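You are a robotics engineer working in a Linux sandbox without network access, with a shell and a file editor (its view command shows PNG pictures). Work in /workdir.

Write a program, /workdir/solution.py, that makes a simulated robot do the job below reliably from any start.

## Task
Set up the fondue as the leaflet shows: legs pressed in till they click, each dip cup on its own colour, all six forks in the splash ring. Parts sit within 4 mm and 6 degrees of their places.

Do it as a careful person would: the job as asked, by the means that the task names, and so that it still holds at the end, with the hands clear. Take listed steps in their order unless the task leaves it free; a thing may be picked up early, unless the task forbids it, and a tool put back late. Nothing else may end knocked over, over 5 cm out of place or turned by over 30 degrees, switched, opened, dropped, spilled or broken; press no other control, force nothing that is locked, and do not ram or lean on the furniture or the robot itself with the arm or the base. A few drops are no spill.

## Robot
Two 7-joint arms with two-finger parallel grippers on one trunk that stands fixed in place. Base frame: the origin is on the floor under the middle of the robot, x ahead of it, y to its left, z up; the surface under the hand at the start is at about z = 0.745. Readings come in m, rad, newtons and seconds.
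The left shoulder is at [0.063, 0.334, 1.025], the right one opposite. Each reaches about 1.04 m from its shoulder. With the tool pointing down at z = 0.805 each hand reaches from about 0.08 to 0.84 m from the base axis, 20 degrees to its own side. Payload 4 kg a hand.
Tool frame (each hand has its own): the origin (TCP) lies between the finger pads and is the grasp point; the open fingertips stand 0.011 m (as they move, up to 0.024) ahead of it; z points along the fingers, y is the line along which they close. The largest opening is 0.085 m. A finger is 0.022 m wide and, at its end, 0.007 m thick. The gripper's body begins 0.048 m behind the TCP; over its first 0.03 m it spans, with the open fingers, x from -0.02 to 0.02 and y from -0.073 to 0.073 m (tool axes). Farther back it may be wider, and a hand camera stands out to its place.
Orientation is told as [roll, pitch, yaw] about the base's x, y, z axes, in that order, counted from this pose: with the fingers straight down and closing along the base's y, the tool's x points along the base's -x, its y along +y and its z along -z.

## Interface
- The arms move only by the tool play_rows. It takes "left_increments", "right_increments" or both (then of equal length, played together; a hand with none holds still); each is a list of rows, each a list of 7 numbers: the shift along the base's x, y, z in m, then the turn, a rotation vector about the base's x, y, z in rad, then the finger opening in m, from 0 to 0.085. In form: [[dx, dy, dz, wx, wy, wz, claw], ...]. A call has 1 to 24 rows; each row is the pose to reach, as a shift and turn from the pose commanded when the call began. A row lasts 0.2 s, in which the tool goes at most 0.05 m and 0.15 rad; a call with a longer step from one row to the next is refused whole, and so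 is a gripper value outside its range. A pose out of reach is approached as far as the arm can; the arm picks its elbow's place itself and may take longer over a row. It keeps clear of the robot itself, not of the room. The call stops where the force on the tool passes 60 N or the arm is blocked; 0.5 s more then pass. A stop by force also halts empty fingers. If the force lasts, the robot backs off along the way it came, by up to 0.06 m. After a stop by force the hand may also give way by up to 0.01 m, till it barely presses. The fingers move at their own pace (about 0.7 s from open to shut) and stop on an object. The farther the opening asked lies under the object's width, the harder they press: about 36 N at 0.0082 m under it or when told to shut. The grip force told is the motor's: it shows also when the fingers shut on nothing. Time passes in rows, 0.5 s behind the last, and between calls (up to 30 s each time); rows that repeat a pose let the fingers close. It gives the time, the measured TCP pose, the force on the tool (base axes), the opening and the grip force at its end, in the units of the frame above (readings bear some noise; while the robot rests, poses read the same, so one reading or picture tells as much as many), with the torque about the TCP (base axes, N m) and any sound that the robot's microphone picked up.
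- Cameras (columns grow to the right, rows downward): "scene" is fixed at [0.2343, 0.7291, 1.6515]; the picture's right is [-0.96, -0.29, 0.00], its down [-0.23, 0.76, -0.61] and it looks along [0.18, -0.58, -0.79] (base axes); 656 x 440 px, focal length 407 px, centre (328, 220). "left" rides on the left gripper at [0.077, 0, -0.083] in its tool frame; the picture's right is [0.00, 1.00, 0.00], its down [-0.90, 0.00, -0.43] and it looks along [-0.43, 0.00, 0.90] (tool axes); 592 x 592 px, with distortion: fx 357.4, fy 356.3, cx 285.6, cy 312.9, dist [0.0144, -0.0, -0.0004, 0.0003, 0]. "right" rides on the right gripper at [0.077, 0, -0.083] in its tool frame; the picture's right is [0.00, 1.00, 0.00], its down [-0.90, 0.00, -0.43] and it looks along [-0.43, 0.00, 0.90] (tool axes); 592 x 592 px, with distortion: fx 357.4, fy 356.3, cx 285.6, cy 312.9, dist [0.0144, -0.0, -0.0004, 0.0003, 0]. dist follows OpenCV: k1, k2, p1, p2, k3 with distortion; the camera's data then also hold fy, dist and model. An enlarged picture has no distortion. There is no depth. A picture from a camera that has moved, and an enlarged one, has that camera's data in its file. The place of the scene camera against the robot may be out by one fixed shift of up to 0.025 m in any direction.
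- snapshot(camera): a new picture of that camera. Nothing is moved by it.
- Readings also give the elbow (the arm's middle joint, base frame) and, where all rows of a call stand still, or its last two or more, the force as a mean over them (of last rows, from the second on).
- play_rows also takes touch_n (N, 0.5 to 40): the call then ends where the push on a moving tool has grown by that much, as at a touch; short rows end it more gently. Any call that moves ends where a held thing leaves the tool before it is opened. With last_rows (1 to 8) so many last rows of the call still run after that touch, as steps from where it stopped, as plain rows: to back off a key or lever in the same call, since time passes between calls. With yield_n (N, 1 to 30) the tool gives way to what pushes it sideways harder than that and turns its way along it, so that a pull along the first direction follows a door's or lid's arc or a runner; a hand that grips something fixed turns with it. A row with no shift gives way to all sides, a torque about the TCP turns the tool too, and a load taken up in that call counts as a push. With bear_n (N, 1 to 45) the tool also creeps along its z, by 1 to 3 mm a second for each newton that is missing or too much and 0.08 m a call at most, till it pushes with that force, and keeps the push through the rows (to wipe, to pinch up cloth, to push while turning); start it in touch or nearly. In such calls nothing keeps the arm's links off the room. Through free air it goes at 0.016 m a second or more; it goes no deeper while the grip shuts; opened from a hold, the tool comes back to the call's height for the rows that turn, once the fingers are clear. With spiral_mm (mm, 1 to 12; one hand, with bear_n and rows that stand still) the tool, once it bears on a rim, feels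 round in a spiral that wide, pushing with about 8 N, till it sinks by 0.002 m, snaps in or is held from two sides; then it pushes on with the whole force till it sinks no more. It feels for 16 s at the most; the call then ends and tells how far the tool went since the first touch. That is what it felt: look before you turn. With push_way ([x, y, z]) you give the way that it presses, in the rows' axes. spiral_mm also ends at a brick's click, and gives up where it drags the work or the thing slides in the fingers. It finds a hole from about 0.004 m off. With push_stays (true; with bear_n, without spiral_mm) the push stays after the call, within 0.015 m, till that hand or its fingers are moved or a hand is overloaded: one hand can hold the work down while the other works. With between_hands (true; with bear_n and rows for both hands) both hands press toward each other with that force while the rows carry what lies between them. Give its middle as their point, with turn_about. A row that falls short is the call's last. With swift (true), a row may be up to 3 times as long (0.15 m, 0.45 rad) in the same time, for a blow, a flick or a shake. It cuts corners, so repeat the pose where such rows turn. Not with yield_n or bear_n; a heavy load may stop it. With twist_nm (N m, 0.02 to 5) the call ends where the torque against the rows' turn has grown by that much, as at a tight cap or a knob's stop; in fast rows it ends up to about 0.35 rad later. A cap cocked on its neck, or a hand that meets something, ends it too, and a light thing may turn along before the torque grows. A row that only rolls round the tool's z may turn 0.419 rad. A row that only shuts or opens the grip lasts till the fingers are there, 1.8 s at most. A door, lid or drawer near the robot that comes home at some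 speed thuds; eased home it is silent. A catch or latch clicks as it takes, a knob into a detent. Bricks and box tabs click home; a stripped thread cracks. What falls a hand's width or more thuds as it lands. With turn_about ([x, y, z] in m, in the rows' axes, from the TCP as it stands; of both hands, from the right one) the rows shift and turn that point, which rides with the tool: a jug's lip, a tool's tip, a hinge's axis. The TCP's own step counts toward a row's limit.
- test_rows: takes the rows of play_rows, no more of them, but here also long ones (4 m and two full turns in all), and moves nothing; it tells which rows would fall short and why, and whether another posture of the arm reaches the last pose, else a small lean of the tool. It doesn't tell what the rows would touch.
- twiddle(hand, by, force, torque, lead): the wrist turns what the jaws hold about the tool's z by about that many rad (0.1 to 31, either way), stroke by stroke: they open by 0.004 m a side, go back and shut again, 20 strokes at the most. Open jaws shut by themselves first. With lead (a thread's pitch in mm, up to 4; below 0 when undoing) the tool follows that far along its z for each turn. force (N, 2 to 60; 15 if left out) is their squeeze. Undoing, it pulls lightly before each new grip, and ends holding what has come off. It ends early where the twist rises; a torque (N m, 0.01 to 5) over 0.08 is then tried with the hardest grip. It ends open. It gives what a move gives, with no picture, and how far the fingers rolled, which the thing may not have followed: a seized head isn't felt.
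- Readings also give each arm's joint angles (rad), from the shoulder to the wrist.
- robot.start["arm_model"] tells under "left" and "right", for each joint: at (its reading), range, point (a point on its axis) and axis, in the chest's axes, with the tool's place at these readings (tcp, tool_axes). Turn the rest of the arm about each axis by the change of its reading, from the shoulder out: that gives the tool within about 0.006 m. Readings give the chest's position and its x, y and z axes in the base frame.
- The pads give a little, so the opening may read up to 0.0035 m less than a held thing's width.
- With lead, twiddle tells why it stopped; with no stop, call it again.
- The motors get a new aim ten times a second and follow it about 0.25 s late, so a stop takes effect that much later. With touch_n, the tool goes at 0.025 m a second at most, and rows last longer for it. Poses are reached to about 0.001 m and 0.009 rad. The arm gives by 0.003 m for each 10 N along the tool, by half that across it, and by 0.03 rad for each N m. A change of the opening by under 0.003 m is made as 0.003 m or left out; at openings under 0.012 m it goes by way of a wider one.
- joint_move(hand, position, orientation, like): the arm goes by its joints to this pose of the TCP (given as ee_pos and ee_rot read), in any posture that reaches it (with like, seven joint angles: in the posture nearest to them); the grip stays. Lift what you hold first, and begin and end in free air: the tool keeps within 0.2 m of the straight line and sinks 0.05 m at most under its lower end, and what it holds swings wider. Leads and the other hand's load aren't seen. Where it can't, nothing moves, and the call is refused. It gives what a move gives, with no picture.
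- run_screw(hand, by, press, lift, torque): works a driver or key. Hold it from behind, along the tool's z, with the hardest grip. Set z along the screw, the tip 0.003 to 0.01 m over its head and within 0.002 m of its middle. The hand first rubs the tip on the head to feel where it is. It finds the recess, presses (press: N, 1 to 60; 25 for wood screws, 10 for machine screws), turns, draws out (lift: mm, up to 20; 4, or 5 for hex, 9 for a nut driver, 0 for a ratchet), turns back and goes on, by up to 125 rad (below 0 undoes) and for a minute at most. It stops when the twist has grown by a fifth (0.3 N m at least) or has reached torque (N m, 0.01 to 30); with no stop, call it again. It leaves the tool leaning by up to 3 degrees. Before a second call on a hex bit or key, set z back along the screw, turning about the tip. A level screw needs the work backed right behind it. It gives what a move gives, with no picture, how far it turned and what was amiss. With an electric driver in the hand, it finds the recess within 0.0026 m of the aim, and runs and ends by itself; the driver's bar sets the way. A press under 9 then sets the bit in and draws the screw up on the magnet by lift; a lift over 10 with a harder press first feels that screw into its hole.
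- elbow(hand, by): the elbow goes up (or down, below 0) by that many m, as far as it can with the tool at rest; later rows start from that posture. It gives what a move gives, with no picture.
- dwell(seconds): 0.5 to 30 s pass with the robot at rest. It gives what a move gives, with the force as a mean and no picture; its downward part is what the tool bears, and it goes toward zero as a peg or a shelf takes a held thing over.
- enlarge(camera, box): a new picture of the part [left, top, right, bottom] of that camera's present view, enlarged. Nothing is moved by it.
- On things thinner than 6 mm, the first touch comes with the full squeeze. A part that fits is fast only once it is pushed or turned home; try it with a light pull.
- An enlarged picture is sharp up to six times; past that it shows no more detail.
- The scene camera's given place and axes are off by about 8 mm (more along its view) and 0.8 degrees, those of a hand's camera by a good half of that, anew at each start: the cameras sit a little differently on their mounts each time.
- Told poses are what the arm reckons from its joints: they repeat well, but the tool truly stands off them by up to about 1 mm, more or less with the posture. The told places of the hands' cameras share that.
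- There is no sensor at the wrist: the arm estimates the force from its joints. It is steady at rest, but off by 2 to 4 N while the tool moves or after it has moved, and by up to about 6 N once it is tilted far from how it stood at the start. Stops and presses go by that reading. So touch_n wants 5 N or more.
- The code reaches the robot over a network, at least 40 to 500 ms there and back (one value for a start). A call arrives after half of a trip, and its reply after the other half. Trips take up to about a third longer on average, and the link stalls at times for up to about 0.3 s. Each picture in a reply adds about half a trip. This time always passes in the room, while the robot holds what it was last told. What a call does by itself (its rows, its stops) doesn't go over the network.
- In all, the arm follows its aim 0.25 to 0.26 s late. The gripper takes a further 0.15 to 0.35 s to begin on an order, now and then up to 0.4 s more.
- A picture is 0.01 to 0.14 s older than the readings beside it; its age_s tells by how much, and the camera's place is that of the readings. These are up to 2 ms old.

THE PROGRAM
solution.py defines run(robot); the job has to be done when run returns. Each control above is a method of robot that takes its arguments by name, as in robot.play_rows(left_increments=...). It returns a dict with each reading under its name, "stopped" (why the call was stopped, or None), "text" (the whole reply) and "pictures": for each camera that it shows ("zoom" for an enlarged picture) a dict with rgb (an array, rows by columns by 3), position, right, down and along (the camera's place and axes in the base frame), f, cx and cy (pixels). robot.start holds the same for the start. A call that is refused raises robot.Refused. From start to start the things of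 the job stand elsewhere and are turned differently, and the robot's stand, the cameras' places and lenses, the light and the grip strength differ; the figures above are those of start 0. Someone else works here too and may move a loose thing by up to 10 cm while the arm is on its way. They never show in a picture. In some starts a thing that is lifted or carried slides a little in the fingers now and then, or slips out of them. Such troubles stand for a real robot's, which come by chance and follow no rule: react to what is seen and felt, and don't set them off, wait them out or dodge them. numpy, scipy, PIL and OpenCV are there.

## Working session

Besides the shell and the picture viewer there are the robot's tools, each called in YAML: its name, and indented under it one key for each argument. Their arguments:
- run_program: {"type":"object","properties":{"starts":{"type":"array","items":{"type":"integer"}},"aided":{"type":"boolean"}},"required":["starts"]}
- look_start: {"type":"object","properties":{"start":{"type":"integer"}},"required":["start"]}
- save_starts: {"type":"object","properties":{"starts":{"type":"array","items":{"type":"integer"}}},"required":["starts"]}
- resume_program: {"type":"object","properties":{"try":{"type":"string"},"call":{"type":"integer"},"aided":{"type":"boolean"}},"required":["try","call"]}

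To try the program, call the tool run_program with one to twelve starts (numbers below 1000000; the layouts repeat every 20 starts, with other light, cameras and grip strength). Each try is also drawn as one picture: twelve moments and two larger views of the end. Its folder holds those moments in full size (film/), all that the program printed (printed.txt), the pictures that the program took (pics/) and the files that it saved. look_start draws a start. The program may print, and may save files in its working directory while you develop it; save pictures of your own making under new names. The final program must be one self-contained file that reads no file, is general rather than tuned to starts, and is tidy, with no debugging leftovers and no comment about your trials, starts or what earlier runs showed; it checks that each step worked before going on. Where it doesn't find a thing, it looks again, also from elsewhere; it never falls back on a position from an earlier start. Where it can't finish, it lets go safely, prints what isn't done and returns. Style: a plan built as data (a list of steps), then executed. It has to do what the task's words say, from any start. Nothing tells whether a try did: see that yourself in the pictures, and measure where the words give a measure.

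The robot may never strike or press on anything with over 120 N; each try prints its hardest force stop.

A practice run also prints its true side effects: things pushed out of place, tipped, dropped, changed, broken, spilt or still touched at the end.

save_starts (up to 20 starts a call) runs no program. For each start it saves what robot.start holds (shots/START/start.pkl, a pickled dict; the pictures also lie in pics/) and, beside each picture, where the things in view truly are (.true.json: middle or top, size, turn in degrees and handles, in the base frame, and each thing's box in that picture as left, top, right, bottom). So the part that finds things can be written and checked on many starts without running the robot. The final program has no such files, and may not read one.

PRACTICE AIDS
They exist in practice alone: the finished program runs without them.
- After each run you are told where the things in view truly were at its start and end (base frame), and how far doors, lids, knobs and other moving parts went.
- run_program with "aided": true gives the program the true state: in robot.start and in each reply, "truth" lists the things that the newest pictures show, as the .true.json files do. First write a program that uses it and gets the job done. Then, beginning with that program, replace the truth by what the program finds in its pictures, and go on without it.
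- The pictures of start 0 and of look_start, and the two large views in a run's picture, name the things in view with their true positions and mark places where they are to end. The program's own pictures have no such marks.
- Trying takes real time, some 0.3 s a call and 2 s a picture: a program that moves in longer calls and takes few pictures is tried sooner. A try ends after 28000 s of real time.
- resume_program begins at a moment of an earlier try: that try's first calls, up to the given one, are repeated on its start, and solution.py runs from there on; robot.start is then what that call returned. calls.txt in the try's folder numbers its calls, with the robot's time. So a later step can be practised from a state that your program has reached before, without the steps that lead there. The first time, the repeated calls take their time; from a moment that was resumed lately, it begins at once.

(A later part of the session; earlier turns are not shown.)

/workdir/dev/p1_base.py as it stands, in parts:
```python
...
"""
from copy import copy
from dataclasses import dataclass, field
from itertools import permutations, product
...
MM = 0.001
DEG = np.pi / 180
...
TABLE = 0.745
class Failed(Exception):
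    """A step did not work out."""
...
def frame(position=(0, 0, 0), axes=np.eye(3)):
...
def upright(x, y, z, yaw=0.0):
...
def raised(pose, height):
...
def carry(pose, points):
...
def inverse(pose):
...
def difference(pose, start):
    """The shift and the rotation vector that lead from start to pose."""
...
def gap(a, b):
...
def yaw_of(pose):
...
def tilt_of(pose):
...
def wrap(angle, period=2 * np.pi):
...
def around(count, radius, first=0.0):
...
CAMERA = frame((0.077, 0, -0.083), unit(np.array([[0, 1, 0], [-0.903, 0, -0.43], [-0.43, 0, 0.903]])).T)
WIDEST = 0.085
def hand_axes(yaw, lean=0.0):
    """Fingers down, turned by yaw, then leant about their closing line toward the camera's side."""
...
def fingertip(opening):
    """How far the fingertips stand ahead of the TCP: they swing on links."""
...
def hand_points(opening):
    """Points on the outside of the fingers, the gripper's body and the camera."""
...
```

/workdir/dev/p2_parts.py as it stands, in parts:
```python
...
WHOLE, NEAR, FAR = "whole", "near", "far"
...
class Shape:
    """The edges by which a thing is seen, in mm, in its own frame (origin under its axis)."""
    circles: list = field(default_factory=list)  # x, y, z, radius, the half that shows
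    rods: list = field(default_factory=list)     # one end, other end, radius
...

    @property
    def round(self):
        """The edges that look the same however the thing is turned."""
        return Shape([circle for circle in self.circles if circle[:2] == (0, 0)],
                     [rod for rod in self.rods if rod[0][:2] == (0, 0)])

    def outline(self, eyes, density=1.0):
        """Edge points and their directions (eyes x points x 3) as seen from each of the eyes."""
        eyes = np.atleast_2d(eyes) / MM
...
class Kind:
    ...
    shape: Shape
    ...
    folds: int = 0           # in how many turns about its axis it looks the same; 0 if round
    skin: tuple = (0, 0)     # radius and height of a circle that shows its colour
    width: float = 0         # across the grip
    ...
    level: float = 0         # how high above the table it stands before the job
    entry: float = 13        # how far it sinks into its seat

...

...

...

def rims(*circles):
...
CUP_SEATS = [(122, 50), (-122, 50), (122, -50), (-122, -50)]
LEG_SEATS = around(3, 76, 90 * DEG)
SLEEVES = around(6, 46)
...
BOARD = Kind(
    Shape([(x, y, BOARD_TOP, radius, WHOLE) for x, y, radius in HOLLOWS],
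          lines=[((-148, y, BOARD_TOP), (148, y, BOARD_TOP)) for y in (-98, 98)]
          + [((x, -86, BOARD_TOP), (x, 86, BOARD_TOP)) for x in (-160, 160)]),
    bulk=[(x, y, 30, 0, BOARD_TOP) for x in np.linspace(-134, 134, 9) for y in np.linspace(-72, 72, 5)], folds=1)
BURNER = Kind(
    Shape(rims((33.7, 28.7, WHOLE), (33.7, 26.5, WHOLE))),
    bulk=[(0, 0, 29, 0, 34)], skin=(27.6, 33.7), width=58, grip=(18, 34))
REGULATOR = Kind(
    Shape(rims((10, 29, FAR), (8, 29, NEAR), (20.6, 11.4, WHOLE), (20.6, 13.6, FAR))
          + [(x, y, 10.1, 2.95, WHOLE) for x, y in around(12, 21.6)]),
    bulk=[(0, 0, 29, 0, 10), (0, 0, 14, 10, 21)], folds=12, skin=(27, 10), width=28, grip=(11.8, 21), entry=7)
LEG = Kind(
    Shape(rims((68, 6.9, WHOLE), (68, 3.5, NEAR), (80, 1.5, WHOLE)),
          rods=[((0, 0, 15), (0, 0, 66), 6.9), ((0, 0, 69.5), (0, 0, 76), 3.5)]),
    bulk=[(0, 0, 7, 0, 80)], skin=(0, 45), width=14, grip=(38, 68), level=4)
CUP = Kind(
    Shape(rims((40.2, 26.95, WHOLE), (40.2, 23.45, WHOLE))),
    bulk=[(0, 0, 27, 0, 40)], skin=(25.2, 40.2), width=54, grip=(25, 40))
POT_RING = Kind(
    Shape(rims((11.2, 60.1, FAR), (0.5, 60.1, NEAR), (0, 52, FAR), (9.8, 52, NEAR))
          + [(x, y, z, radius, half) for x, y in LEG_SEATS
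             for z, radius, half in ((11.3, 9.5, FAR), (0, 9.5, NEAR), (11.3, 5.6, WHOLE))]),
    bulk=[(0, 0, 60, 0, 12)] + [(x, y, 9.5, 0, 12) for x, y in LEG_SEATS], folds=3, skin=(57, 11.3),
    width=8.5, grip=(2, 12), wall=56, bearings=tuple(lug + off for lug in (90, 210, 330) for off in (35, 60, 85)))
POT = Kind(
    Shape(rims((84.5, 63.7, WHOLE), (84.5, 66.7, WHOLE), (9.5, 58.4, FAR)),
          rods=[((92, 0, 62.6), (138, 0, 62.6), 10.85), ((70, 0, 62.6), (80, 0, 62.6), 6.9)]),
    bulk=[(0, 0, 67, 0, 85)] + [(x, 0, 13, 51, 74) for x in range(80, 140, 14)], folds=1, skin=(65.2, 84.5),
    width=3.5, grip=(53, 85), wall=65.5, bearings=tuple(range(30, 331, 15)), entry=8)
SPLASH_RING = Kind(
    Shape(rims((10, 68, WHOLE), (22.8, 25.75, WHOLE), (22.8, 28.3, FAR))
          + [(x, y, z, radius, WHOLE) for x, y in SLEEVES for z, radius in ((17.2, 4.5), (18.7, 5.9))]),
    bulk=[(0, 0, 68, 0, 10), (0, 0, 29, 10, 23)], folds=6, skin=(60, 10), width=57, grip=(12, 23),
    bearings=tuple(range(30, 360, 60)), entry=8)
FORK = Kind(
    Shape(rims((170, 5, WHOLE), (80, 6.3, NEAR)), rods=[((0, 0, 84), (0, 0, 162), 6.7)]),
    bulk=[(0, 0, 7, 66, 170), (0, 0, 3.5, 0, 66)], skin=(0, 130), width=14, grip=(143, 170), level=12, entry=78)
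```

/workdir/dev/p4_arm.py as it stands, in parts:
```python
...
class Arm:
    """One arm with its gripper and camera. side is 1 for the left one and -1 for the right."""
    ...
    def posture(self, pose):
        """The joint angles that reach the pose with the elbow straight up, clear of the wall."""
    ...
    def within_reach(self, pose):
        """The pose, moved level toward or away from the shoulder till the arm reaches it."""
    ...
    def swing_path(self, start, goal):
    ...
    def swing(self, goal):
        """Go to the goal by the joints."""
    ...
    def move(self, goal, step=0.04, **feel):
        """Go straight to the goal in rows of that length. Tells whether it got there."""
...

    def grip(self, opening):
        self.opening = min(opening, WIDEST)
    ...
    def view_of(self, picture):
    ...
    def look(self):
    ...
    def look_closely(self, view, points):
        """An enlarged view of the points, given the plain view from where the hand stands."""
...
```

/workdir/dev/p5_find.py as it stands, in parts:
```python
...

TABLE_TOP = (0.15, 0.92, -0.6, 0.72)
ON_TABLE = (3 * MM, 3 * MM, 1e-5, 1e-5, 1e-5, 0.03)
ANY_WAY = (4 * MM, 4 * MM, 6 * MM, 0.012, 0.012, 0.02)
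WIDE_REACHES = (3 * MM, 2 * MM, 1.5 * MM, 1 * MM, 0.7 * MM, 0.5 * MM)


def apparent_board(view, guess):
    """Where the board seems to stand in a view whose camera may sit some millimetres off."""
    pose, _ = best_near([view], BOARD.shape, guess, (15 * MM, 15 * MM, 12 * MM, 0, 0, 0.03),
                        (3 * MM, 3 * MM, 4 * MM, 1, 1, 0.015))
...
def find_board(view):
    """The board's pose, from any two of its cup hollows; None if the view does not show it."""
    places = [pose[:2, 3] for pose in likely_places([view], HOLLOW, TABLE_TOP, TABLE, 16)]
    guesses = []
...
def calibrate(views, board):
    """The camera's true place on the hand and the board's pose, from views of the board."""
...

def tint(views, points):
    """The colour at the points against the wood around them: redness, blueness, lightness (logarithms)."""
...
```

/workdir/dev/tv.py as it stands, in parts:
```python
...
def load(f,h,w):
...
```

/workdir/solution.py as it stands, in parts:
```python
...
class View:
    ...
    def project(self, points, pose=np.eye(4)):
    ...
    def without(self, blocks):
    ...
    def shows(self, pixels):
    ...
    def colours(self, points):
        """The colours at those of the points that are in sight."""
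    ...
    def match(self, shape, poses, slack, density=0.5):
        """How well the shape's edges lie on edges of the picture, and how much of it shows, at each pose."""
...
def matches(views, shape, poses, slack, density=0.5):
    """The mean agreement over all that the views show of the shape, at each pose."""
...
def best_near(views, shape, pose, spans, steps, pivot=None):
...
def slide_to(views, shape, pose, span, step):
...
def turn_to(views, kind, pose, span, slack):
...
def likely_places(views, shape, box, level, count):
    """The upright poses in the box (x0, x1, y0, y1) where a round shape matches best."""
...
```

View /tmp/a.png

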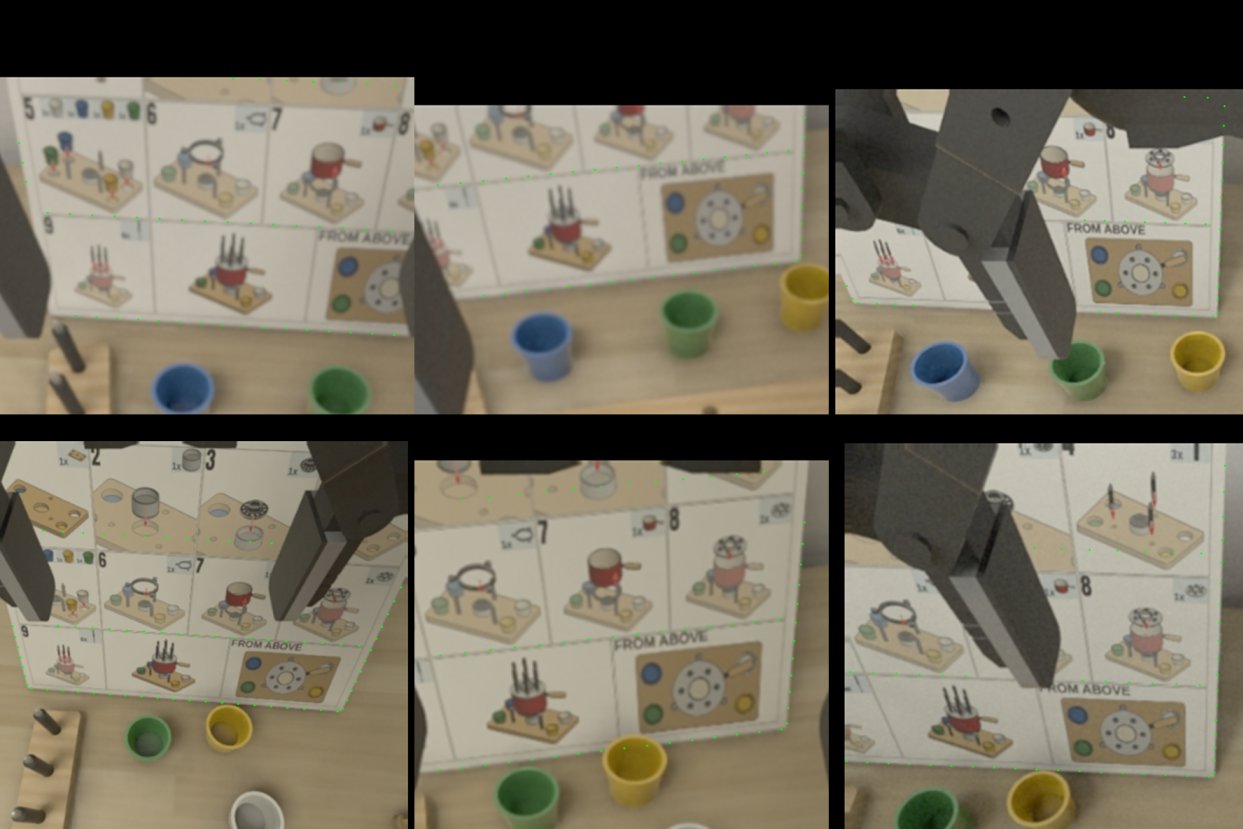

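```bash
cd /workdir
python3 - <<'E'
s=open('dev/p5_find.py').read()
s=s[:s.index('def tint(')]
s=s.replace('''TABLE_TOP = (0.15, 0.92, -0.6, 0.72)
''','''AHEAD = (0.15, 0.85, -0.45, 0.55)
''').replace('HOLLOW, TABLE_TOP','HOLLOW, AHEAD')
s=s.replace('''WIDE_REACHES =''','''TINTS = {"white": (-0.15, 0.27), "blue": (-0.45, 0.65), "yellow": (0.05, -0.55), "green": (-0.52, -0.14)}
WIDE_REACHES =''')
s=s.replace('''

def apparent_board(''','''

@dataclass(eq=False)
class Thing:
    kind: Kind
    pose: np.ndarray
    colour: str = ""

    def blocks(self):
        return [carry(self.pose, block) for block in self.kind.blocks()]

    def cylinders(self):
        """x, y, radius and top of upright cylinders that enclose it."""
        ends = [(carry(self.pose, MM * np.array([(x, y, bottom), (x, y, top)])), radius * MM)
                for x, y, radius, bottom, top in self.kind.bulk]
        return [(*axis[:, :2].mean(0), radius + np.linalg.norm(np.ptp(axis[:, :2], axis=0)) / 2,
                 axis[:, 2].max() + radius * np.sin(tilt_of(self.pose))) for axis, radius in ends]


def apparent_board(''')
s+='''def find_leaflet(views, board):
    beyond = upright(board[0, 3] + 0.33, board[1, 3] + 0.02, TABLE)
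    pose, _ = best_near(views, LEAFLET, beyond, (0.12, 0.15, 0, 0, 0, 0.1), (6 * MM, 10 * MM, 1, 1, 1, 0.025))
    return fit(views, LEAFLET, pose, ON_TABLE, reaches=(5 * MM, *WIDE_REACHES[:3]))[0]


def tint(views, pose, radius, height):
    """The colour on a circle (mm) against the wood round about: redness, blueness and lightness."""
    circle = carry(pose, MM * np.array([(x, y, height) for x, y in around(24, radius)]))
    wood = np.array([(*(pose[:2, 3] + spot), TABLE) for far in (0.05, 0.08, 0.11) for spot in around(24, far)])
    samples = [(view.colours(circle), view.colours(wood)) for view in views]
    ratios = [np.log((np.median(own, 0) + 4) / (np.median(beside, 0) + 4))
              for own, beside in samples if len(own) > 12 and len(beside) > 24]
    red, green, blue = np.median(ratios, 0) if ratios else (0, 0, 0)
    return np.array([red - green, blue - green, green])


def colour_of(shade):
    return min(TINTS, key=lambda name: np.linalg.norm(shade[:2] - TINTS[name]))


def locate(views, kind, pose, span, twist=0.0):
    """Find a standing part within span (m) and twist (rad) of a pose. Gives its pose and how sure that is."""
    step = max(span / 6, 0.5 * MM)
    pose, _ = slide_to(views, kind.shape.round if twist > 0.2 else kind.shape, pose, span, step)
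    if kind.folds and twist:
        pose, _ = turn_to(views, kind, pose, min(twist, np.pi / kind.folds), MM)
    pose, support = fit(views, kind.shape, pose, ON_TABLE[:5] + (0.03 if kind.folds else 1e-5,))
    return pose, (support + matches(views, kind.shape, pose[None], 0.5 * MM, 1.0)[0]) / 2


def recognise(views, wanted, box, known):
    """The wanted parts (how many of each kind) that stand in the box, apart from the known things."""
    guesses = []
    for kind, count in wanted.items():
        for pose in likely_places(views, kind.shape.round, box, TABLE + kind.level * MM, count + 8):
            seeing = [view for view in views if view.match(kind.shape, pose[None], MM)[1][0] > 0.3]
            if seeing:
                pose, sureness = locate(seeing, kind, pose, 3 * MM, np.pi)
                shade = tint(seeing, pose, *kind.skin)
                if sureness > SURE and (shade[2] < -0.6 or not kind.dark):
                    guesses.append((sureness, Thing(kind, pose, colour_of(shade) if kind is CUP else "")))
    found = []
    for _, thing in sorted(guesses, key=lambda guess: -guess[0]):
        alike = [other for other in found if other.kind is thing.kind]
        apart = all(gap(thing.pose, other.pose) > thing.kind.core + other.kind.core - 4 * MM for other in found + known)
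        if apart and len(alike) < wanted[thing.kind] and not any(thing.colour == other.colour != "" for other in alike):
            found.append(thing)
    return found

'''
s=s.replace('''AHEAD =''','''SURE = 0.35
AHEAD =''')
open('dev/p5_find.py','w').write(s)

s=open('dev/p2_parts.py').read()
s=s.replace('''    skin: tuple = (0, 0) ''','''    dark: bool = False
    skin: tuple = (0, 0) ''')
s=s.replace('''    entry: float = 13 ''','''    holder: tuple = ()       # radius and height of what it then stands in
    entry: float = 13 ''')
s=s.replace('''    @property
    def radius(self):''','''    @property
    def core(self):
        return self.bulk[0][2] * MM

    @property
    def radius(self):''')
s=s.replace('folds=12, skin','folds=12, dark=True, skin').replace('skin=(0, 45), width=14, grip=(38, 68), level=4)','dark=True, skin=(0, 45), width=14, grip=(38, 68), level=4, holder=(32, 16))')
s=s.replace('folds=3, skin','folds=3, dark=True, skin').replace('skin=(0, 130), width=14, grip=(143, 170), level=12, entry=78)','dark=True, skin=(0, 130), width=14, grip=(143, 170),\n    level=12, holder=(36, 92), entry=78)')
s=s.rstrip()+'''
HELD_LEG = Shape(rims((68, 6.9, NEAR), (68, 3.5, NEAR), (80, 1.5, WHOLE), (2, 6.9, NEAR)),
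                 rods=[((0, 0, 4), (0, 0, 34), 6.8), ((0, 0, 69.5), (0, 0, 76), 3.5)])
HELD_FORK = Shape(rims((170, 5, WHOLE), (80, 6.3, NEAR), (66.6, 3.4, NEAR)),
                  rods=[((0, 0, 84), (0, 0, 135), 6.7), ((0, 0, 24), (0, 0, 60), 1.72)])
WHEN_HELD = {LEG: HELD_LEG, FORK: HELD_FORK}
LEAFLET = Shape(lines=[((0, -205, 5), (0, 205, 5)), ((48, -195, 88), (48, 195, 88))]
                + [((0, y, 5), (140, y, 247)) for y in (-210.5, 210.5)])

'''
open('dev/p2_parts.py','w').write(s)
E
cat > dev/p6_room.py <<'E'

# ---------------------------------------------------------------- the plan

@dataclass(frozen=True)
class Step:
    """Put one part in its seat. Lengths are in mm."""
    name: str
    kind: Kind
    host: str                 # the part that takes it
    level: float              # height of its foot above the table
    spots: tuple = ((0, 0),)  # where it may go, in the host's frame
    yaw: float = 0.0          # how it is turned against the board
    colour: str = ""
    clicks: bool = False


PLAN = [
    Step("burner cup", BURNER, "board", 8),
    Step("flame regulator", REGULATOR, "burner cup", 35),
    *[Step(f"leg {number}", LEG, "board", 8, tuple(LEG_SEATS), clicks=True) for number in (1, 2, 3)],
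    *[Step(f"{colour} dip cup", CUP, "board", 8, tuple(CUP_SEATS), colour=colour) for colour in TINTS],
    Step("pot ring", POT_RING, "board", 76),
    Step("pot", POT, "pot ring", 81, yaw=20 * DEG),
    Step("splash ring", SPLASH_RING, "pot", 159),
    *[Step(f"fork {number}", FORK, "splash ring", 100, tuple(SLEEVES)) for number in range(1, 7)],
]


# ---------------------------------------------------------------- what stands where

WALL_BESIDE_BOARD = 0.58
TRUNK_FRONT = 0.12
LEANS = np.array([0, 10, -10, 20, -20, 30]) * DEG
SLACK = 10 * MM


def hover_height(kind):
    return kind.entry * MM + 0.025


def lift_height(kind):
    return max(kind.top + 0.02, 0.06)


def contact_on(kind, bearing):
    return MM * np.array([kind.wall * np.cos(bearing), kind.wall * np.sin(bearing), np.mean(kind.grip)])


def grasp_on(kind, bearing, flip, lean):
    """The tool's pose in the part's frame, closing along the bearing with the pads on the grip."""
    depth = (np.ptp(kind.grip) / 2 * MM - 0.011 * abs(np.sin(lean))) / np.cos(lean)
    axes = hand_axes(bearing + flip * np.pi / 2, lean)
    return frame(contact_on(kind, bearing) - axes[:, 2] * (fingertip(kind.width * MM) - depth), axes)


class Room:
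    """The board with what has been put on it, the loose parts and what else is in the way."""

    def __init__(self, board):
        self.board = Thing(BOARD, board)
        self.placed = {"board": self.board}
        self.loose, self.holders, self.seat_colours = [], [], {}
        self.wall = board[1, 3] - WALL_BESIDE_BOARD
        self.leaflet = upright(board[0, 3] + 0.27, board[1, 3], TABLE)

    @property
    def things(self):
        return [*self.placed.values(), *self.loose]

    def move_board(self, pose):
        change = pose @ inverse(self.board.pose)
        for thing in self.placed.values():
            thing.pose = change @ thing.pose

    def seat(self, step, spot):
        host = self.placed[step.host].pose
        facing = yaw_of(host if any(spot) else self.board.pose)
        return upright(*host[:2, 3], TABLE, facing) @ upright(*MM * np.array([*spot, step.level]), step.yaw)

    def spot_for(self, step, thing):
        """The free spot of the right colour; of several the farthest, so that the way to the others stays open."""
        taken = [other.pose for other in self.placed.values() if other.kind is step.kind]
        free = [spot for spot in step.spots if self.seat_colours.get(spot, "") == step.colour
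                and all(gap(self.seat(step, spot), pose) > 0.02 for pose in taken)]
        return max(free, key=lambda spot: gap(self.seat(step, spot), thing.pose))

    def obstacles(self, but=None):
        return np.array(self.holders + [row for thing in self.things if thing is not but for row in thing.cylinders()])

    def clearance(self, points, obstacles):
        """How far the points stay from the obstacles, the leaflet, the wall and the robot's trunk."""
        beside = np.linalg.norm(points[:, None, :2] - obstacles[:, :2], axis=2) - obstacles[:, 2]
        x, y, z = carry(inverse(self.leaflet), points).T
        leaflet = np.max([z * np.sin(30 * DEG) - x * np.cos(30 * DEG), np.abs(y) - 0.215, z - 0.27], 0)
        return min(np.maximum(beside, points[:, None, 2] - obstacles[:, 3]).min(initial=1.0), leaflet.min(),
                   points[:, 1].min() - self.wall, points[:, 0].min() - TRUNK_FRONT)

    def awkwardness(self, arm, tool, rise, hand, obstacles):
        """The cost of coming down from rise above to this pose; infinite if it cannot be done."""
        ease = min(arm.ease(tool), arm.ease(raised(tool, rise)))
        if ease < 0:
            return np.inf
        points = carry(tool, hand)
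        room = self.clearance(points, obstacles[obstacles[:, 3] > points[:, 2].min() - 2 * MM])
        if room < MM:
            return np.inf
        return (8 * max(0, 1 - room / 0.02) ** 2 + 1.5 * max(0, 1 - ease / 0.3) ** 2
                + 0.15 * abs(arm.posture(tool)[6] - 2.4))

    def best_turn(self, arm, kind, seat, grasp, obstacles):
        """Of the ways in which the part can be turned in its seat, the handiest. Gives its cost and angle."""
        hand = hand_points(kind.width * MM + 2 * SLACK)
        folds = kind.folds or 24
        return min((self.awkwardness(arm, seat @ upright(0, 0, 0, angle) @ grasp, hover_height(kind), hand, obstacles),
                    angle) for angle in 2 * np.pi * np.arange(folds) / folds)

    def best_grasp(self, arms, thing, seat):
        """The cheapest way to take the thing and seat it: the cost, the arm and the grasp."""
        kind, obstacles = thing.kind, self.obstacles(but=thing)
        hand = hand_points(kind.width * MM + 2 * SLACK)
        picks = []
        for arm, lean, bearing, flip in product(arms, LEANS, DEG * np.array(kind.bearings), (1, -1) if kind.wall else (1,)):
            grasp = grasp_on(kind, bearing, flip, lean)
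            cost = self.awkwardness(arm, thing.pose @ grasp, lift_height(kind), hand, obstacles)
            cost += abs(lean) * (8 if kind.wall else 2.5)
            cost += 1 - np.cos(yaw_of(grasp)) if kind.folds == 1 else 0  # keeps a handle in the camera's sight
            picks.append((cost, arm, lean, grasp))
        best, turns = (np.inf, None, None), {}
        for cost, arm, lean, grasp in sorted(picks, key=lambda pick: pick[0]):
            if cost >= best[0]:
                break
            key = (arm, lean, yaw_of(grasp), grasp[0, 3]) if kind.folds else (arm, lean)
            if key not in turns:
                turns[key] = self.best_turn(arm, kind, seat, grasp, obstacles)[0]
            if cost + turns[key] < best[0]:
                best = (cost + turns[key], arm, grasp)
        return best

    def route(self, arm, goal, points):
        """Two poses, above the hand and above the goal, between which the points pass over everything."""
        obstacles = self.obstacles()

        def room(poses):
            return min(self.clearance(carry(pose, points), obstacles) for pose in poses)

        ends, routes = (arm.aim, goal), []
        for level in TABLE + np.arange(0.10, 0.36, 0.02):
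            tops = [arm.within_reach(raised(end, max(0, level - carry(end, points)[:, 2].min()))) for end in ends]
            if all(top is not None for top in tops):
                spare = min(room(arm.swing_path(*tops)) - min(0.03, room(tops) if level > TABLE + 0.3 else 1), *[
                    room(np.linspace(end, top, 8)) - min(0.03, room([end])) + 2 * MM for end, top in zip(ends, tops)])
                if spare >= 0:
                    return tops
                routes.append((spare, tops))
        spare, tops = max(routes, key=lambda route: route[0], default=(-1, None))
        if spare < -0.02:
            raise Failed("there is no free way for the hand")
        return tops

E
cat > dev/p7_job.py <<'E'

# ---------------------------------------------------------------- doing the job

FIRST_LOOKS = [(0.42, 0.12, 1.08), (0.55, 0.05, 1.10), (0.36, -0.02, 1.10), (0.45, 0.25, 1.10)]
SURVEY = [(0.0, 0.33, 1.10), (0.2, 0.30, 1.07), (0.17, 0.08, 1.06), (-0.04, 0.08, 1.08)]
TOUCH = 7
TRIES = 5


class Job:
    def __init__(self, robot):
        self.readings = dict(robot.start)
        self.arms = [Arm(robot, self.readings, "left", 1), Arm(robot, self.readings, "right", -1)]
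        self.room = None
        self.busy = None  # the arm that is away from its rest
        self.load = None  # the part that it holds, with its pose in the tool frame

    # ------------------------------------------------------------ getting about

    def rest_pose(self, arm):
        y = self.room.wall + WALL_BESIDE_BOARD + 0.44 * arm.side if self.room else 0.33 * arm.side
        return arm.facing(0.33, y, 1.14)

    def rest(self):
        if self.busy:
            self.busy.opening = WIDEST
            self.travel(self.busy, self.rest_pose(self.busy))
            self.busy = None

    def travel(self, arm, goal):
        """Bring the hand to the goal over the top of what stands between."""
        if self.busy is not arm:
            self.rest()
            self.busy = arm
        points = hand_points(self.load.kind.width * MM if self.load else arm.opening)
        up, over = self.room.route(arm, goal, np.vstack([points, *(self.load.blocks() if self.load else [])]))
        for go, pose in ((arm.move, up), (arm.swing, over), (arm.move, goal)):
            if np.abs(pose - arm.aim).max() > 1e-4:
                there = go(pose)
                self.check_hold(arm)
                if not there:
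                    raise Failed("the arm was stopped on its way")

    def check_hold(self, arm):
        if self.load and not 0.5 * self.load.kind.width < arm.width / MM < self.load.kind.width + 4:
            self.load = None
            raise Failed("the part is not in the fingers")

    # ------------------------------------------------------------ looking round

    def sight_of(self, thing, view):
        """The view without the things that stand in front of this one."""
        eye = view.camera
        nearer = [other for other in self.room.things if other is not thing and other.kind is not BOARD
                  and (thing.kind is BOARD or other.pose[2, 3] > thing.pose[2, 3] + 0.015
                       or (gap(other.pose, eye) < gap(thing.pose, eye) and other.pose[2, 3] > thing.pose[2, 3] - 0.015))]
        held = [carry(view.tool, block) for block in self.load.blocks()] if self.load else []
        return view.without(held + [block for other in nearer for block in other.blocks()])

    def begin(self):
        """Bring the arms into a known posture, find the board and calibrate the cameras on it."""
        for arm in self.arms[::-1]:
            arm.move(raised(arm.aim, max(0.0, 1.1 - arm.aim[2, 3])))
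            arm.swing(self.rest_pose(arm))
        self.busy = arm = self.arms[0]
        for place in FIRST_LOOKS:
            arm.swing(arm.facing(*place))
            board = find_board(arm.look())
            if board is not None:
                break
        else:
            raise Failed("the board was not found")
        self.room = Room(board)
        views = []
        for arm in self.arms:
            sights = self.tour(arm, [(0, 0, 1.0, 2.1), (0, 0, 1.0, 0.4)] + SURVEY[::-1])
            arm.mount, self.room.board.pose = calibrate(sights, self.room.board.pose)
            views += [arm.view_of(view.picture) for view in sights]
        self.room.seat_colours = {
            spot: colour_of(tint(views, self.room.board.pose @ upright(*MM * np.array(spot), 0), 6, 8))
            for spot in CUP_SEATS}
        if len(set(self.room.seat_colours.values())) < len(CUP_SEATS):
            raise Failed("the colours on the board could not be told apart")
        self.room.leaflet = find_leaflet(views, self.room.board.pose)
        self.take_stock(views)

    def tour(self, arm, places):
        """Views from places given against the board's middle, on the arm's own side."""
        x, y = self.room.board.pose[:2, 3]
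        arm.opening, views = WIDEST, []
        for ahead, aside, height, *twist in places:
            self.travel(arm, arm.facing(x + ahead, y + aside * arm.side, height, *twist))
            if arm.width < WIDEST - 2 * MM:
                arm.grip(WIDEST)
            views.append(arm.look())
        return views

    def survey(self, round_number):
        """Look the whole table over again, each time from somewhat different places."""
        ahead, aside = around(5, 0.05)[2 * round_number % 5]
        places = [(x + ahead, y + aside, z, 0.4 + 0.4 * (round_number % 3)) for x, y, z in SURVEY]
        arms = sorted(self.arms, key=lambda arm: arm is not self.busy)
        views = self.tour(arms[0], places[::-1]) + self.tour(arms[1], places[::-1])
        if not self.follow_board(views):
            self.search_board(views)
        self.take_stock(views)

    def take_stock(self, views):
        room = self.room
        x, y = room.board.pose[:2, 3]
        built = [thing for thing in room.placed.values() if thing is not room.board]
        views = [view.without([block for thing in built for block in thing.blocks()]) for view in views]
        wanted = Counter(step.kind for step in PLAN if step.name not in room.placed)
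        room.loose = recognise(views, wanted, (x - 0.24, x + 0.42, room.wall, room.wall + 1.2), [])
        room.holders += [(*thing.pose[:2, 3], thing.kind.holder[0] * MM, TABLE + thing.kind.holder[1] * MM)
                         for thing in room.loose if thing.kind.holder]

    def follow_board(self, views):
        """Bring the board's pose up to date; False if it is not near where it was."""
        views = [self.sight_of(self.room.board, view) for view in views]
        pose, sureness = locate(views, BOARD, self.room.board.pose, 3 * MM)
        if sureness > SURE:
            self.room.move_board(pose)
        return sureness > SURE

    def search_board(self, views):
        before = self.room.board.pose
        pose, _ = best_near(views, BOARD.shape, before, (0.12, 0.12, 0, 0, 0, 0.5), (6 * MM, 6 * MM, 1, 1, 1, 0.04))
        self.room.move_board(fit(views, BOARD.shape, pose, ON_TABLE, reaches=(5 * MM, *WIDE_REACHES))[0])
        if not self.follow_board(views):
            self.room.move_board(before)
            raise Failed("the board was not found again")

    # ------------------------------------------------------------ one step

    def choose(self, step):
        """The part to take for a step, its spot, and the arm and grasp for it."""
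        options = []
        for thing in self.room.loose:
            if thing.kind is step.kind and thing.colour == step.colour:
                spot = self.room.spot_for(step, thing)
                options.append((*self.room.best_grasp(self.arms, thing, self.room.seat(step, spot)), thing, spot))
        if not options:
            raise Failed("the part was not found")
        cost, arm, grasp, thing, spot = min(options, key=lambda option: option[0])
        if cost == np.inf:
            raise Failed("no grasp reaches the part")
        return thing, spot, arm, grasp

    def take(self, arm, thing, grasp):
        kind = thing.kind
        rise = kind.top - kind.grip[0] * MM + 0.04
        arm.opening = min(kind.width * MM + 2 * SLACK, WIDEST)
        self.travel(arm, raised(thing.pose @ grasp, rise))
        pose, sureness = locate([self.sight_of(thing, arm.look())], kind, thing.pose, 4 * MM, 0.06)
        if sureness < SURE:
            raise Failed("the part is not where it was")
        moved, thing.pose = gap(pose, thing.pose), pose
        if moved > 2 * MM:
            arm.move(raised(pose @ grasp, rise - 0.02))
        if not arm.move(pose @ grasp, 0.005, touch_n=TOUCH):
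            raise Failed("the fingers met something on the way down")
        arm.grip(0.0)
        self.load = Thing(kind, inverse(arm.pose) @ pose, thing.colour)
        self.check_hold(arm)
        self.room.loose.remove(thing)
        arm.move(raised(arm.aim, lift_height(kind)), 0.02)
        self.check_hold(arm)

    def measure_load(self, arm, view):
        """See how the part really sits in the fingers."""
        kind = self.load.kind
        shape = WHEN_HELD.get(kind, kind.shape)
        pose = view.tool @ self.load.pose
        pivot = view.tool @ frame((0, 0, fingertip(arm.width) - np.ptp(kind.grip) / 2 * MM))
        views = [view]
        if kind in WHEN_HELD:
            view = copy(view)
            view.clear = np.ones_like(view.clear)
            views = [view, arm.look_closely(view, carry(pose, [(0, 0, 0), (0, 0, 0.4 * kind.top)]))]
        lever = max(kind.top, kind.radius)
        pose, _ = best_near(views[:1], shape, pose, (5 * MM, 0, 12 * MM, 0, 0.14, 0),
                            (MM, 1, MM, 1, 1.5 * MM / lever, 1), pivot)
        pose, support = fit(views, shape, pose, (2 * MM, MM, 2 * MM, 0.015, 0.03, 0.015 if kind.folds else 1e-5), pivot,
                            WIDE_REACHES[1:] + (0.4 * MM,))
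        if support > SURE:
            self.load.pose = inverse(view.tool) @ pose

    def measure_host(self, step, view):
        """See where the seat really is; False if the board has gone."""
        if not self.follow_board([view]):
            return False
        host = self.room.placed[step.host]
        if host is not self.room.board:
            pose, support = fit([self.sight_of(host, view)], host.kind.shape, host.pose,
                                (MM, MM, 1e-5, 1e-5, 1e-5, 0.01 if host.kind.folds else 1e-5))
            if support > SURE:
                host.pose = pose
        return True

    def put(self, arm, step, spot):
        """Lower the held part into its seat, and press it home if it is to click."""
        kind, room = step.kind, self.room
        _, angle = room.best_turn(arm, kind, room.seat(step, spot), inverse(self.load.pose), room.obstacles())

        def tool_at(height):
            return raised(room.seat(step, spot), height) @ upright(0, 0, 0, angle) @ inverse(self.load.pose)

        def height_left():
            return (arm.pose @ self.load.pose)[2, 3] - room.seat(step, spot)[2, 3]

        self.travel(arm, tool_at(hover_height(kind)))
        for attempt in range(TRIES):
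            view = arm.look()
            self.measure_load(arm, view)
            if not self.measure_host(step, view):
                self.travel(arm, arm.within_reach(raised(arm.aim, 0.12)))
                self.search_board([self.sight_of(None, arm.look())])
                return self.put(arm, step, spot)
            arm.move(tool_at(kind.entry * MM + 8 * MM), 0.01)
            arm.move(tool_at(-6 * MM), 0.005 if kind is FORK else 0.003, touch_n=TOUCH)
            self.check_hold(arm)
            if height_left() > 4 * MM and attempt > 0:
                arm.feel_in()
            if height_left() < 4 * MM and (not step.clicks or self.press(arm)):
                return room.seat(step, spot) @ upright(0, 0, 0, angle)
            arm.move(raised(arm.aim, hover_height(kind) - height_left()), 0.02)
            self.check_hold(arm)
        raise Failed("the part does not go into its seat")

    def press(self, arm):
        for force in (20, 28, 36):
            if "snap" in self.readings["text"]:
                break
            arm.move(raised(arm.aim, -0.03), 0.0015, touch_n=force)
        return "snap" in self.readings["text"]

    def let_go(self, arm, rise):
        thing = Thing(self.load.kind, arm.pose @ self.load.pose, self.load.colour)
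        self.load = None
        arm.grip(thing.kind.width * MM + 2 * SLACK)
        arm.aim = arm.pose
        self.room.loose.append(thing)
        arm.move(raised(arm.aim, rise), 0.02)
        return thing

    def inspect(self, views, thing, seat):
        """Measure a part that should be in its seat, and tell whether it is."""
        kind = thing.kind
        views = [self.sight_of(thing, view) for view in views]
        pose, _ = locate(views, kind, seat, 4 * MM, 0.15)
        pose, support = fit(views, kind.shape, pose, (2 * MM, 2 * MM, MM, 0.02, 0.02, 0.03 if kind.folds else 1e-5))
        thing.pose = pose
        turned = abs(wrap(yaw_of(pose) - yaw_of(seat))) if kind.folds else 0
        return (support > SURE and np.linalg.norm(pose[:3, 3] - seat[:3, 3]) < 3.5 * MM
                and max(turned, tilt_of(pose)) < 4 * DEG)

    def perform(self, step):
        thing, spot, arm, grasp = self.choose(step)
        self.take(arm, thing, grasp)
        seat = self.put(arm, step, spot)
        thing = self.let_go(arm, step.kind.top - step.kind.grip[0] * MM + 0.04)
        if not self.inspect([arm.look()], thing, seat):
            raise Failed("the part does not sit right")
        self.room.loose.remove(thing)
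        self.room.placed[step.name] = thing

    def execute(self, plan):
        self.begin()
        for step in plan:
            for attempt in range(TRIES):
                try:
                    self.perform(step)
                    break
                except Failed as trouble:
                    print(f"{step.name}: {trouble}")
                    if self.load:
                        raise
                    self.survey(attempt)
            else:
                raise Failed(f"{step.name} failed")
        self.rest()


def run(robot):
    job = Job(robot)
    try:
        job.execute(PLAN)
    except Failed as trouble:
        print("Stopped:", trouble)
E
python3 - <<'E'
s=open('dev/p1_base.py').read()
s=s.replace('from copy import copy\n','from collections import Counter\nfrom copy import copy\n')
open('dev/p1_base.py','w').write(s)
s=open('dev/p4_arm.py').read()
s=s.replace('''    def grip(self''','''    def feel_in(self):
        """From a touch on the rim, feel round for the way in."""
        self.readings.update(self.robot.play_rows(**{self.name + "_increments": [[0, 0, 0, 0, 0, 0, self.opening]] * 4},
                                                  bear_n=10, spiral_mm=4, push_way=[0, 0, -1]))
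        self.aim = self.pose

    def grip(self''')
open('dev/p4_arm.py','w').write(s)
s=open('dev/p7_job.py').read()
s=s.replace('''        nearer = [other for other in self.room.things if other is not thing and other.kind''','''        nearer = [other for other in self.room.things if thing and other is not thing and other.kind''')
open('dev/p7_job.py','w').write(s)
E
cat > dev/build.sh <<'E'
#!/bin/bash
# build.sh [final]
cd /workdir
cat dev/p[1-9]_*.py > solution.py
[ "$1" = final ] || cat dev/debug.py >> solution.py
python3 -c "exec(open('solution.py').read())"
E
chmod +x dev/build.sh
cat > dev/debug.py <<'E'

# ================================================================ development hooks
import pickle as _pk, time as _time, os as _os
np.set_printoptions(suppress=True, precision=1, linewidth=250)
_LOG = []; _J = []; _N = [0]; _FITS = []; _CALLS = [0]
def _log(*a):
    if not _LOG: _LOG.append(open('log.txt', 'w', buffering=1))
    print(f"{_J[0].readings['time']:6.1f} c{_CALLS[0]}" if _J else '', *a, file=_LOG[0])
def _p(pose): return f"{pose[:3,3]*1e3} yaw {yaw_of(pose)/DEG:.1f} tilt {tilt_of(pose)/DEG:.1f}"
_KN = {v: k for k, v in list(globals().items()) if isinstance(v, Kind)}
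class _Robot:
    def __init__(s, r): s._r = r; s.start = r.start; s.Refused = r.Refused
    def __getattr__(s, name):
        def f(**kw):
            _CALLS[0] += 1
            try: r = getattr(s._r, name)(**kw)
            except s._r.Refused as e: _log('   REFUSED', name, e); raise
            if name in ('snapshot', 'enlarge'): return r
            h = kw.get('hand') or ('left' if 'left_increments' in kw else 'right')
            extra = [l[:150] for l in r['text'].split('\n') if l and not l.startswith(('hardest', 'stops so', 'left_', 'right_', 'chest', 'time', 'left joints', 'right joints'))]
            opts = {k: v for k, v in kw.items() if k.endswith(('_n', '_mm'))}
            _log('     .', name[:5], h[0], opts or '', np.array(r[h + '_ee_pos']) * 1e3, 'F', r[h + '_contact_force'], 'w', round(r[h + '_gripper_width'] * 1e3, 1), 'q3', r[h + '_joint angles'][2], 'q7', r[h + '_joint angles'][6], extra or '')
            return r
        return f
def _wrap(owner, name, after):
    f = owner[name] if isinstance(owner, dict) else getattr(owner, name)
    def g(*a, **k):
        _FITS.clear(); t = _time.process_time()
        r = f(*a, **k)
        after(r, _time.process_time() - t, *a, **k)
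        return r
    if isinstance(owner, dict): owner[name] = g
    else: setattr(owner, name, g)
_fit = fit
def fit(views, shape, pose, *a, **k):
    r = _fit(views, shape, pose, *a, **k); _FITS.append((views, shape, *r)); return r
_view_of = Arm.view_of
def _vo(self, picture):
    v = _view_of(self, picture); _N[0] += 1; v.n = _N[0]
    _os.makedirs('v', exist_ok=True)
    _pk.dump((dict(picture, rgb=cv2.imencode('.jpg', picture['rgb'], [cv2.IMWRITE_JPEG_QUALITY, 97, cv2.IMWRITE_JPEG_SAMPLING_FACTOR, cv2.IMWRITE_JPEG_SAMPLING_FACTOR_444])[1]), v.tool, self.mount, self.width), open(f'v{v.n:03d}.pkl', 'wb'))
    return v
Arm.view_of = _vo
def _draw(tag, fits):
    ims = {}
    for views, shape, pose, sup in fits:
        for v in views[:2]:
            if v.n not in ims:
                im = np.clip(255 * (np.clip(v.image, 0, 255) / 255) ** .7, 0, 255); im[v.clear < 1] *= (1, .88, 1.); ims[v.n] = np.ascontiguousarray(im.astype(np.uint8)[:, :, ::-1])
            U = v.project(shape.outline(carry(inverse(pose), v.camera[:3, 3]))[0][0], pose)
            for u in U[v.shows(U)]: cv2.circle(ims[v.n], tuple((u * 16).astype(int)), 16, (0, 255, 0), -1, cv2.LINE_AA, 4)
    for n, im in ims.items(): cv2.imwrite(f'o{n:03d}_{tag}.jpg', im[::-1, ::-1])
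    return list(ims)
def _sup(): return ' '.join(f'{f[3]:.2f}' for f in _FITS)
_locate = locate; _QUIET = [0]
def locate(views, kind, pose, span, twist=0.0):
    r = _locate(views, kind, pose, span, twist)
    if len(views) == 1 and span > 3.5 * MM and not _QUIET[0]:
        _log('   locate', _KN[kind], 'sure %.2f' % r[1], 'd', (r[0][:3, 3] - pose[:3, 3]) * 1e3, 'dyaw %.1f' % (wrap(yaw_of(r[0]) - yaw_of(pose)) / DEG), _p(r[0]), _draw('loc', _FITS[-1:]))
    elif kind is BOARD: _log('   board sure %.2f' % r[1], 'd', (r[0][:3, 3] - pose[:3, 3]) * 1e3, 'dyaw %.2f' % (wrap(yaw_of(r[0]) - yaw_of(pose)) / DEG))
    return r
_wrap(globals(), 'calibrate', lambda r, t, *a: _log('cal', _p(r[1]), [1e3 * x for x in difference(inverse(CAMERA) @ r[0], np.eye(4))], _sup()))
_wrap(globals(), 'find_leaflet', lambda r, t, *a: _log('leaflet', _p(r), _sup(), '%.1fs' % t))
_wrap(Job, 'take_stock', lambda r, t, s, v: _log('STOCK %.1fs' % t, [x.n for x in v], s.room.seat_colours, *[f"\n     {_KN[x.kind]} {x.colour} {_p(x.pose)}" for x in s.room.loose]))
_wrap(Job, 'choose', lambda r, t, s, step: _log('STEP', step.name, '%.1fs' % t, _p(r[0].pose), np.round(r[1]), r[2].name, 'lean %.0f' % (np.arcsin(r[3][2, 0]) / DEG)))
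_ml = Job.measure_load
def _measure_load(s, arm, view):
    _FITS.clear(); before = s.load.pose; r = _ml(s, arm, view); d = s.load.pose @ inverse(before)
    c = np.array([0, 0, fingertip(arm.width) - np.ptp(s.load.kind.grip) / 2 * MM])
    _log('   load', _sup(), 'slid', (carry(d, c) - c) * 1e3, 'turned deg', difference(d, np.eye(4))[1] / DEG, 'foot', (s.load.pose[:3, 3] - before[:3, 3]) * 1e3, _draw('load', _FITS))
    return r
Job.measure_load = _measure_load
_wrap(Job, 'measure_host', lambda r, t, s, step, view: _log('   host', r, _sup(), _p(s.room.placed[step.host].pose), _draw('host', _FITS)))
_lg = Job.let_go
def _let_go(s, arm, *a):
    _log('   let go at', _p(arm.pose @ s.load.pose), 'level %.1f' % (((arm.pose @ s.load.pose)[2, 3] - TABLE) * 1e3)); return _lg(s, arm, *a)
Job.let_go = _let_go
_in = Job.inspect
def _inspect(s, views, thing, seat):
    _QUIET[0] = 1; _FITS.clear(); r = _in(s, views, thing, seat); _QUIET[0] = 0
    _log('   inspect', _KN[thing.kind], r, _sup(), 'off', (thing.pose[:3, 3] - seat[:3, 3]) * 1e3, 'dyaw %.1f' % (wrap(yaw_of(thing.pose) - yaw_of(seat)) / DEG), 'tilt %.1f' % (tilt_of(thing.pose) / DEG), _draw('insp', _FITS[-1:]))
    return r
Job.inspect = _inspect
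_ji = Job.__init__
def _init(s, robot): _ji(s, robot); _J[:] = [s]
Job.__init__ = _init
_print = print
def print(*a, **k):
    if 'file' not in k: _log('PRINT', *a)
    _print(*a, **k)
_run = run
def run(robot):
    try: _run(_Robot(robot))
    except Exception:
        import traceback; _log(traceback.format_exc()); raise
E
dev/build.sh
cat > dev/plansim.py <<'E'
"""Offline: plan and route the whole job on the true layouts, with a robot that does as told."""
import pickle,time,json,sys,glob
for f in sorted(glob.glob('dev/p[1-9]_*.py')): exec(open(f).read())
np.set_printoptions(suppress=True,precision=2,linewidth=200)
KN={'burner cup':BURNER,'flame regulator':REGULATOR,'pot ring':POT_RING,'fondue pot':POT,'splash ring':SPLASH_RING,'fondue fork':FORK}
def world(s,rng=None):
    T={}
    for f in glob.glob(f'shots/{s}/pics/*.true.json'):
        for t in json.load(open(f))['things']: T[t['name'],tuple(t['centre'])]=t
    T=list(T.values()); b=[t for t in T if t['name']=='fondue board'][0]
    room=Room(upright(*b['centre'][:2],TABLE,b['yaw']*DEG)); x,y=b['centre'][:2]
    room.seat_colours=dict(zip(CUP_SEATS,TINTS))
    for t in T:
        k=CUP if 'dip cup' in t['name'] else KN.get(t['name'])
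        if k:
            p=upright(*t['centre'][:2],TABLE+k.level*MM,t['yaw']*DEG)@upright(-.04 if k is POT else 0,-.0125 if k is POT_RING else 0,0)
            room.loose.append(Thing(k,p,t['name'].split()[0] if k is CUP else ''))
    for i in range(3): room.loose.append(Thing(LEG,upright(x+.13+.05*i,y+.235,TABLE+.004)))
    room.leaflet=upright(max([x+.275]+[t.pose[0,3]+.04 for t in room.loose if t.kind is CUP and abs(t.pose[1,3]-y)<.2]),y+.02,TABLE)
    room.holders=[(*t.pose[:2,3],t.kind.holder[0]*MM,TABLE+t.kind.holder[1]*MM) for t in room.loose if t.kind.holder]
    return room
def fake(s):
    class R: start=pickle.load(open(f'shots/{s}/start.pkl','rb'))
    job=Job(R)
    for a in job.arms:
        def go(goal,*r,a=a,**k):
            if a.ease(goal)<-.12: print('   !!reach',a.name,goal[:3,3],a.posture(goal))
            a.aim=goal; return True
        a.move=a.swing=go
    job.check_hold=lambda arm:None
    return job
if __name__=='__main__':
  for s in map(int,sys.argv[1:]):
    job=fake(s); room=job.room=world(s); out=[]; t0=time.time()
    for a in job.arms: a.aim=job.rest_pose(a)
    for step in PLAN:
        try:
            if not any(t.kind is step.kind and t.colour==step.colour for t in room.loose): out.append(step.name+' unseen'); room.placed[step.name]=Thing(step.kind,room.seat(step,room.spot_for(step,room.board))); continue
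            thing,spot,arm,grasp=job.choose(step); k=thing.kind; cost=room.best_grasp([arm],thing,room.seat(step,spot))[0]
            arm.opening=min(WIDEST,k.width*MM+.02); job.travel(arm,raised(thing.pose@grasp,k.top-k.grip[0]*MM+.04)); arm.move(raised(thing.pose@grasp,lift_height(k)))
            room.loose.remove(thing); job.load=Thing(k,inverse(grasp))
            _,ang=room.best_turn(arm,k,room.seat(step,spot),grasp,room.obstacles()); seat=room.seat(step,spot)@upright(0,0,0,ang)
            job.travel(arm,raised(seat,hover_height(k))@grasp); job.load=None; room.placed[step.name]=Thing(k,seat); arm.move(raised(seat@grasp,k.top-k.grip[0]*MM+.04))
            out.append(f"{step.name[:2]}:{arm.name[0]}{np.arcsin(grasp[2,0])/DEG:.0f}"+(f"({cost:.0f})" if cost>3 else ''))
        except Failed as e:
            out.append(f'[{step.name} FAILED {e} load={bool(job.load)}]'); job.load=None; room.placed[step.name]=Thing(step.kind,room.seat(step,room.spot_for(step,room.board)))
    print(s,'%.0fs'%(time.time()-t0),*out)
E
python3 dev/plansim.py $(seq 0 9) > /tmp/a.txt & python3 dev/plansim.py $(seq 10 19) > /tmp/b.txt; wait; cat /tmp/a.txt /tmp/b.txt | cut -c1-420
```

```text
0 5s bu:r0 fl:r0 le:l0 le:l0 le:l0 wh:r0 bl:l0 ye:l0 gr:r0 po:l0 po:l0 sp:l0 fo:r0 fo:r0 fo:r0 fo:r0 fo:r0 fo:r0
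1 4s bu:r-10 fl:l0 le:l0 le:l0 le:l0 wh:l0 bl:l0 ye:l0 gr:r-10 po:l0 po:l0 sp:l0 fo:r-10 fo:r0 fo:r-10 fo:r0 fo:r0 fo:r0
2 5s bu:r-10 fl:l0 le:l0 le:l0 le:l0 wh:r0 bl:l0 ye:l0 gr:r0 po:l0 po:l0 sp:l0 fo:r-10 fo:r-10 fo:r-10 fo:r0 fo:r10 fo:r0
3 5s bu:r0 fl:l0 le:l0 le:l0 le:l0 wh:r0 bl:l0 ye:r0 gr:r0 po:l0 po:l0 sp:l0 fo:r-10 fo:r0 fo:r-10 fo:r0 fo:r0 fo:r0
4 5s bu:l0 fl:l0 le:l0 le:l0 le:l0 wh:r0 bl:r-10 ye:l0 gr:r0 po:l0 po:l0 sp:l0 fo:r-10 fo:r0 fo:r-10 fo:r0 fo:r10 fo:r0
5 5s bu:r-20 fl:l0 le:l0 le:l0 le:l0 wh:r0 bl:l0 ye:l0 gr:l0 po:l0 po:l0 sp:l0 fo:r-10 fo:l20 fo:r0 fo:r-10 fo:r10 fo:r10
6 5s bu:l0 fl:l10 le:l0 le:l0 le:l0 wh:r0 bl:l0 ye:l0 gr:r0 po:l0 po:l0 sp:l0 fo:r-10 fo:r0 fo:r-10 fo:r0 fo:r0 fo:r0
7 5s bu:r0 fl:l0 le:l0 le:l0 le:l0 wh:r0 bl:r0 ye:l-20 gr:r0 po:l0 po:l0 sp:l0 fo:r0 fo:r0 fo:r-10 fo:r0 fo:r0 fo:r0
8 5s bu:r0 fl:r0 le:l0 le:l0 le:l0 wh:r20 bl:l0 ye:l0 gr:r0 po:l0 po:l0 sp:l0 fo:r0 fo:r0 fo:r0 fo:r0 fo:r0 fo:r0
9 5s bu:r-10 fl:r-30(4) le:l0 le:l0 le:l0 wh:r0 bl:r0 ye:l0 gr:r0 po:l0 po:r0 sp:l0 fo:r0 fo:r0 fo:r0 fo:r0 fo:r0 fo:r0
10 5s bu:r0 fl:l0 le:l0 le:l0 le:l-10 wh:r10 bl:r0 ye:l0 gr:r0 po:l0 po:r0 sp:l0 fo:r-10 fo:r-10 fo:r-10 fo:r0 fo:r10 fo:r0
11 4s bu:l0 fl:l0 le:l0 le:l0 le:l0 wh:r0 bl:l0 ye:l0 gr:r0 po:l0 po:l0 sp:l0 fo:r-10 fo:r0 fo:r-10 fo:r0 fo:r0 fo:r0
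12 5s bu:l0 fl:l0 le:l0 le:l0 le:l-10 wh:r10 bl:l0 ye:r10 gr:l-10 po:l0 po:r0 sp:l10 fo:r-20 fo:r-10 fo:r20 fo:r-20 fo:r20 fo:r-10
13 5s bu:r0 fl:l0 le:l0 le:l0 le:l0 wh:r0 bl:l20 ye:l0 gr:r0 po:l0 po:l0 sp:l0 fo:r0 fo:r0 fo:r0 fo:r0 fo:r0 fo:r0
14 5s bu:r0 fl:l0 le:l0 le:l0 le:l0 wh:r0 bl:r0 ye:l0 gr:l0 po:l0 po:l0 sp:l0 fo:r-10 fo:r0 fo:r-10 fo:r0 fo:r0 fo:r0
15 4s bu:r-10 fl:r0 le:l0 le:l0 le:l0 wh:l0 bl:l0 ye:l0 gr:r0 po:l0 po:l0 sp:l0 fo:r-10 fo:r-10 fo:r10 fo:r-10 fo:r-10 fo:r10
16 5s bu:r0 fl:r0 le:l0 le:l0 le:l0 wh:r0 bl:l0 ye:l0 gr:r0 po:l0 po:l0 sp:l0 fo:r-10 fo:r0 fo:r-10 fo:r0 fo:r10 fo:r0
17 5s bu:r0 fl:l0 le:l0 le:l0 le:l0 wh:r0 bl:r0 ye:l0 gr:r0 po:l0 po:l0 sp:l0 fo:r0 fo:r0 fo:r-10 fo:r0 fo:r0 fo:r0
18 5s bu:r0 fl:r0 le:l0 le:l0 le:l0 wh:r0 bl:l0 ye:l0 gr:r0 po:l0 po:r0 sp:l0 fo:r0 fo:r0 fo:r0 fo:r0 fo:r0 fo:r0
19 5s bu:r10 fl:l0 le:l0 le:l0 le:l0 wh:r0 bl:l0 ye:l0 gr:r0 po:l0 po:l0 sp:l0 fo:r-10 fo:r0 fo:r-10 fo:r0 fo:r10 fo:r0
```

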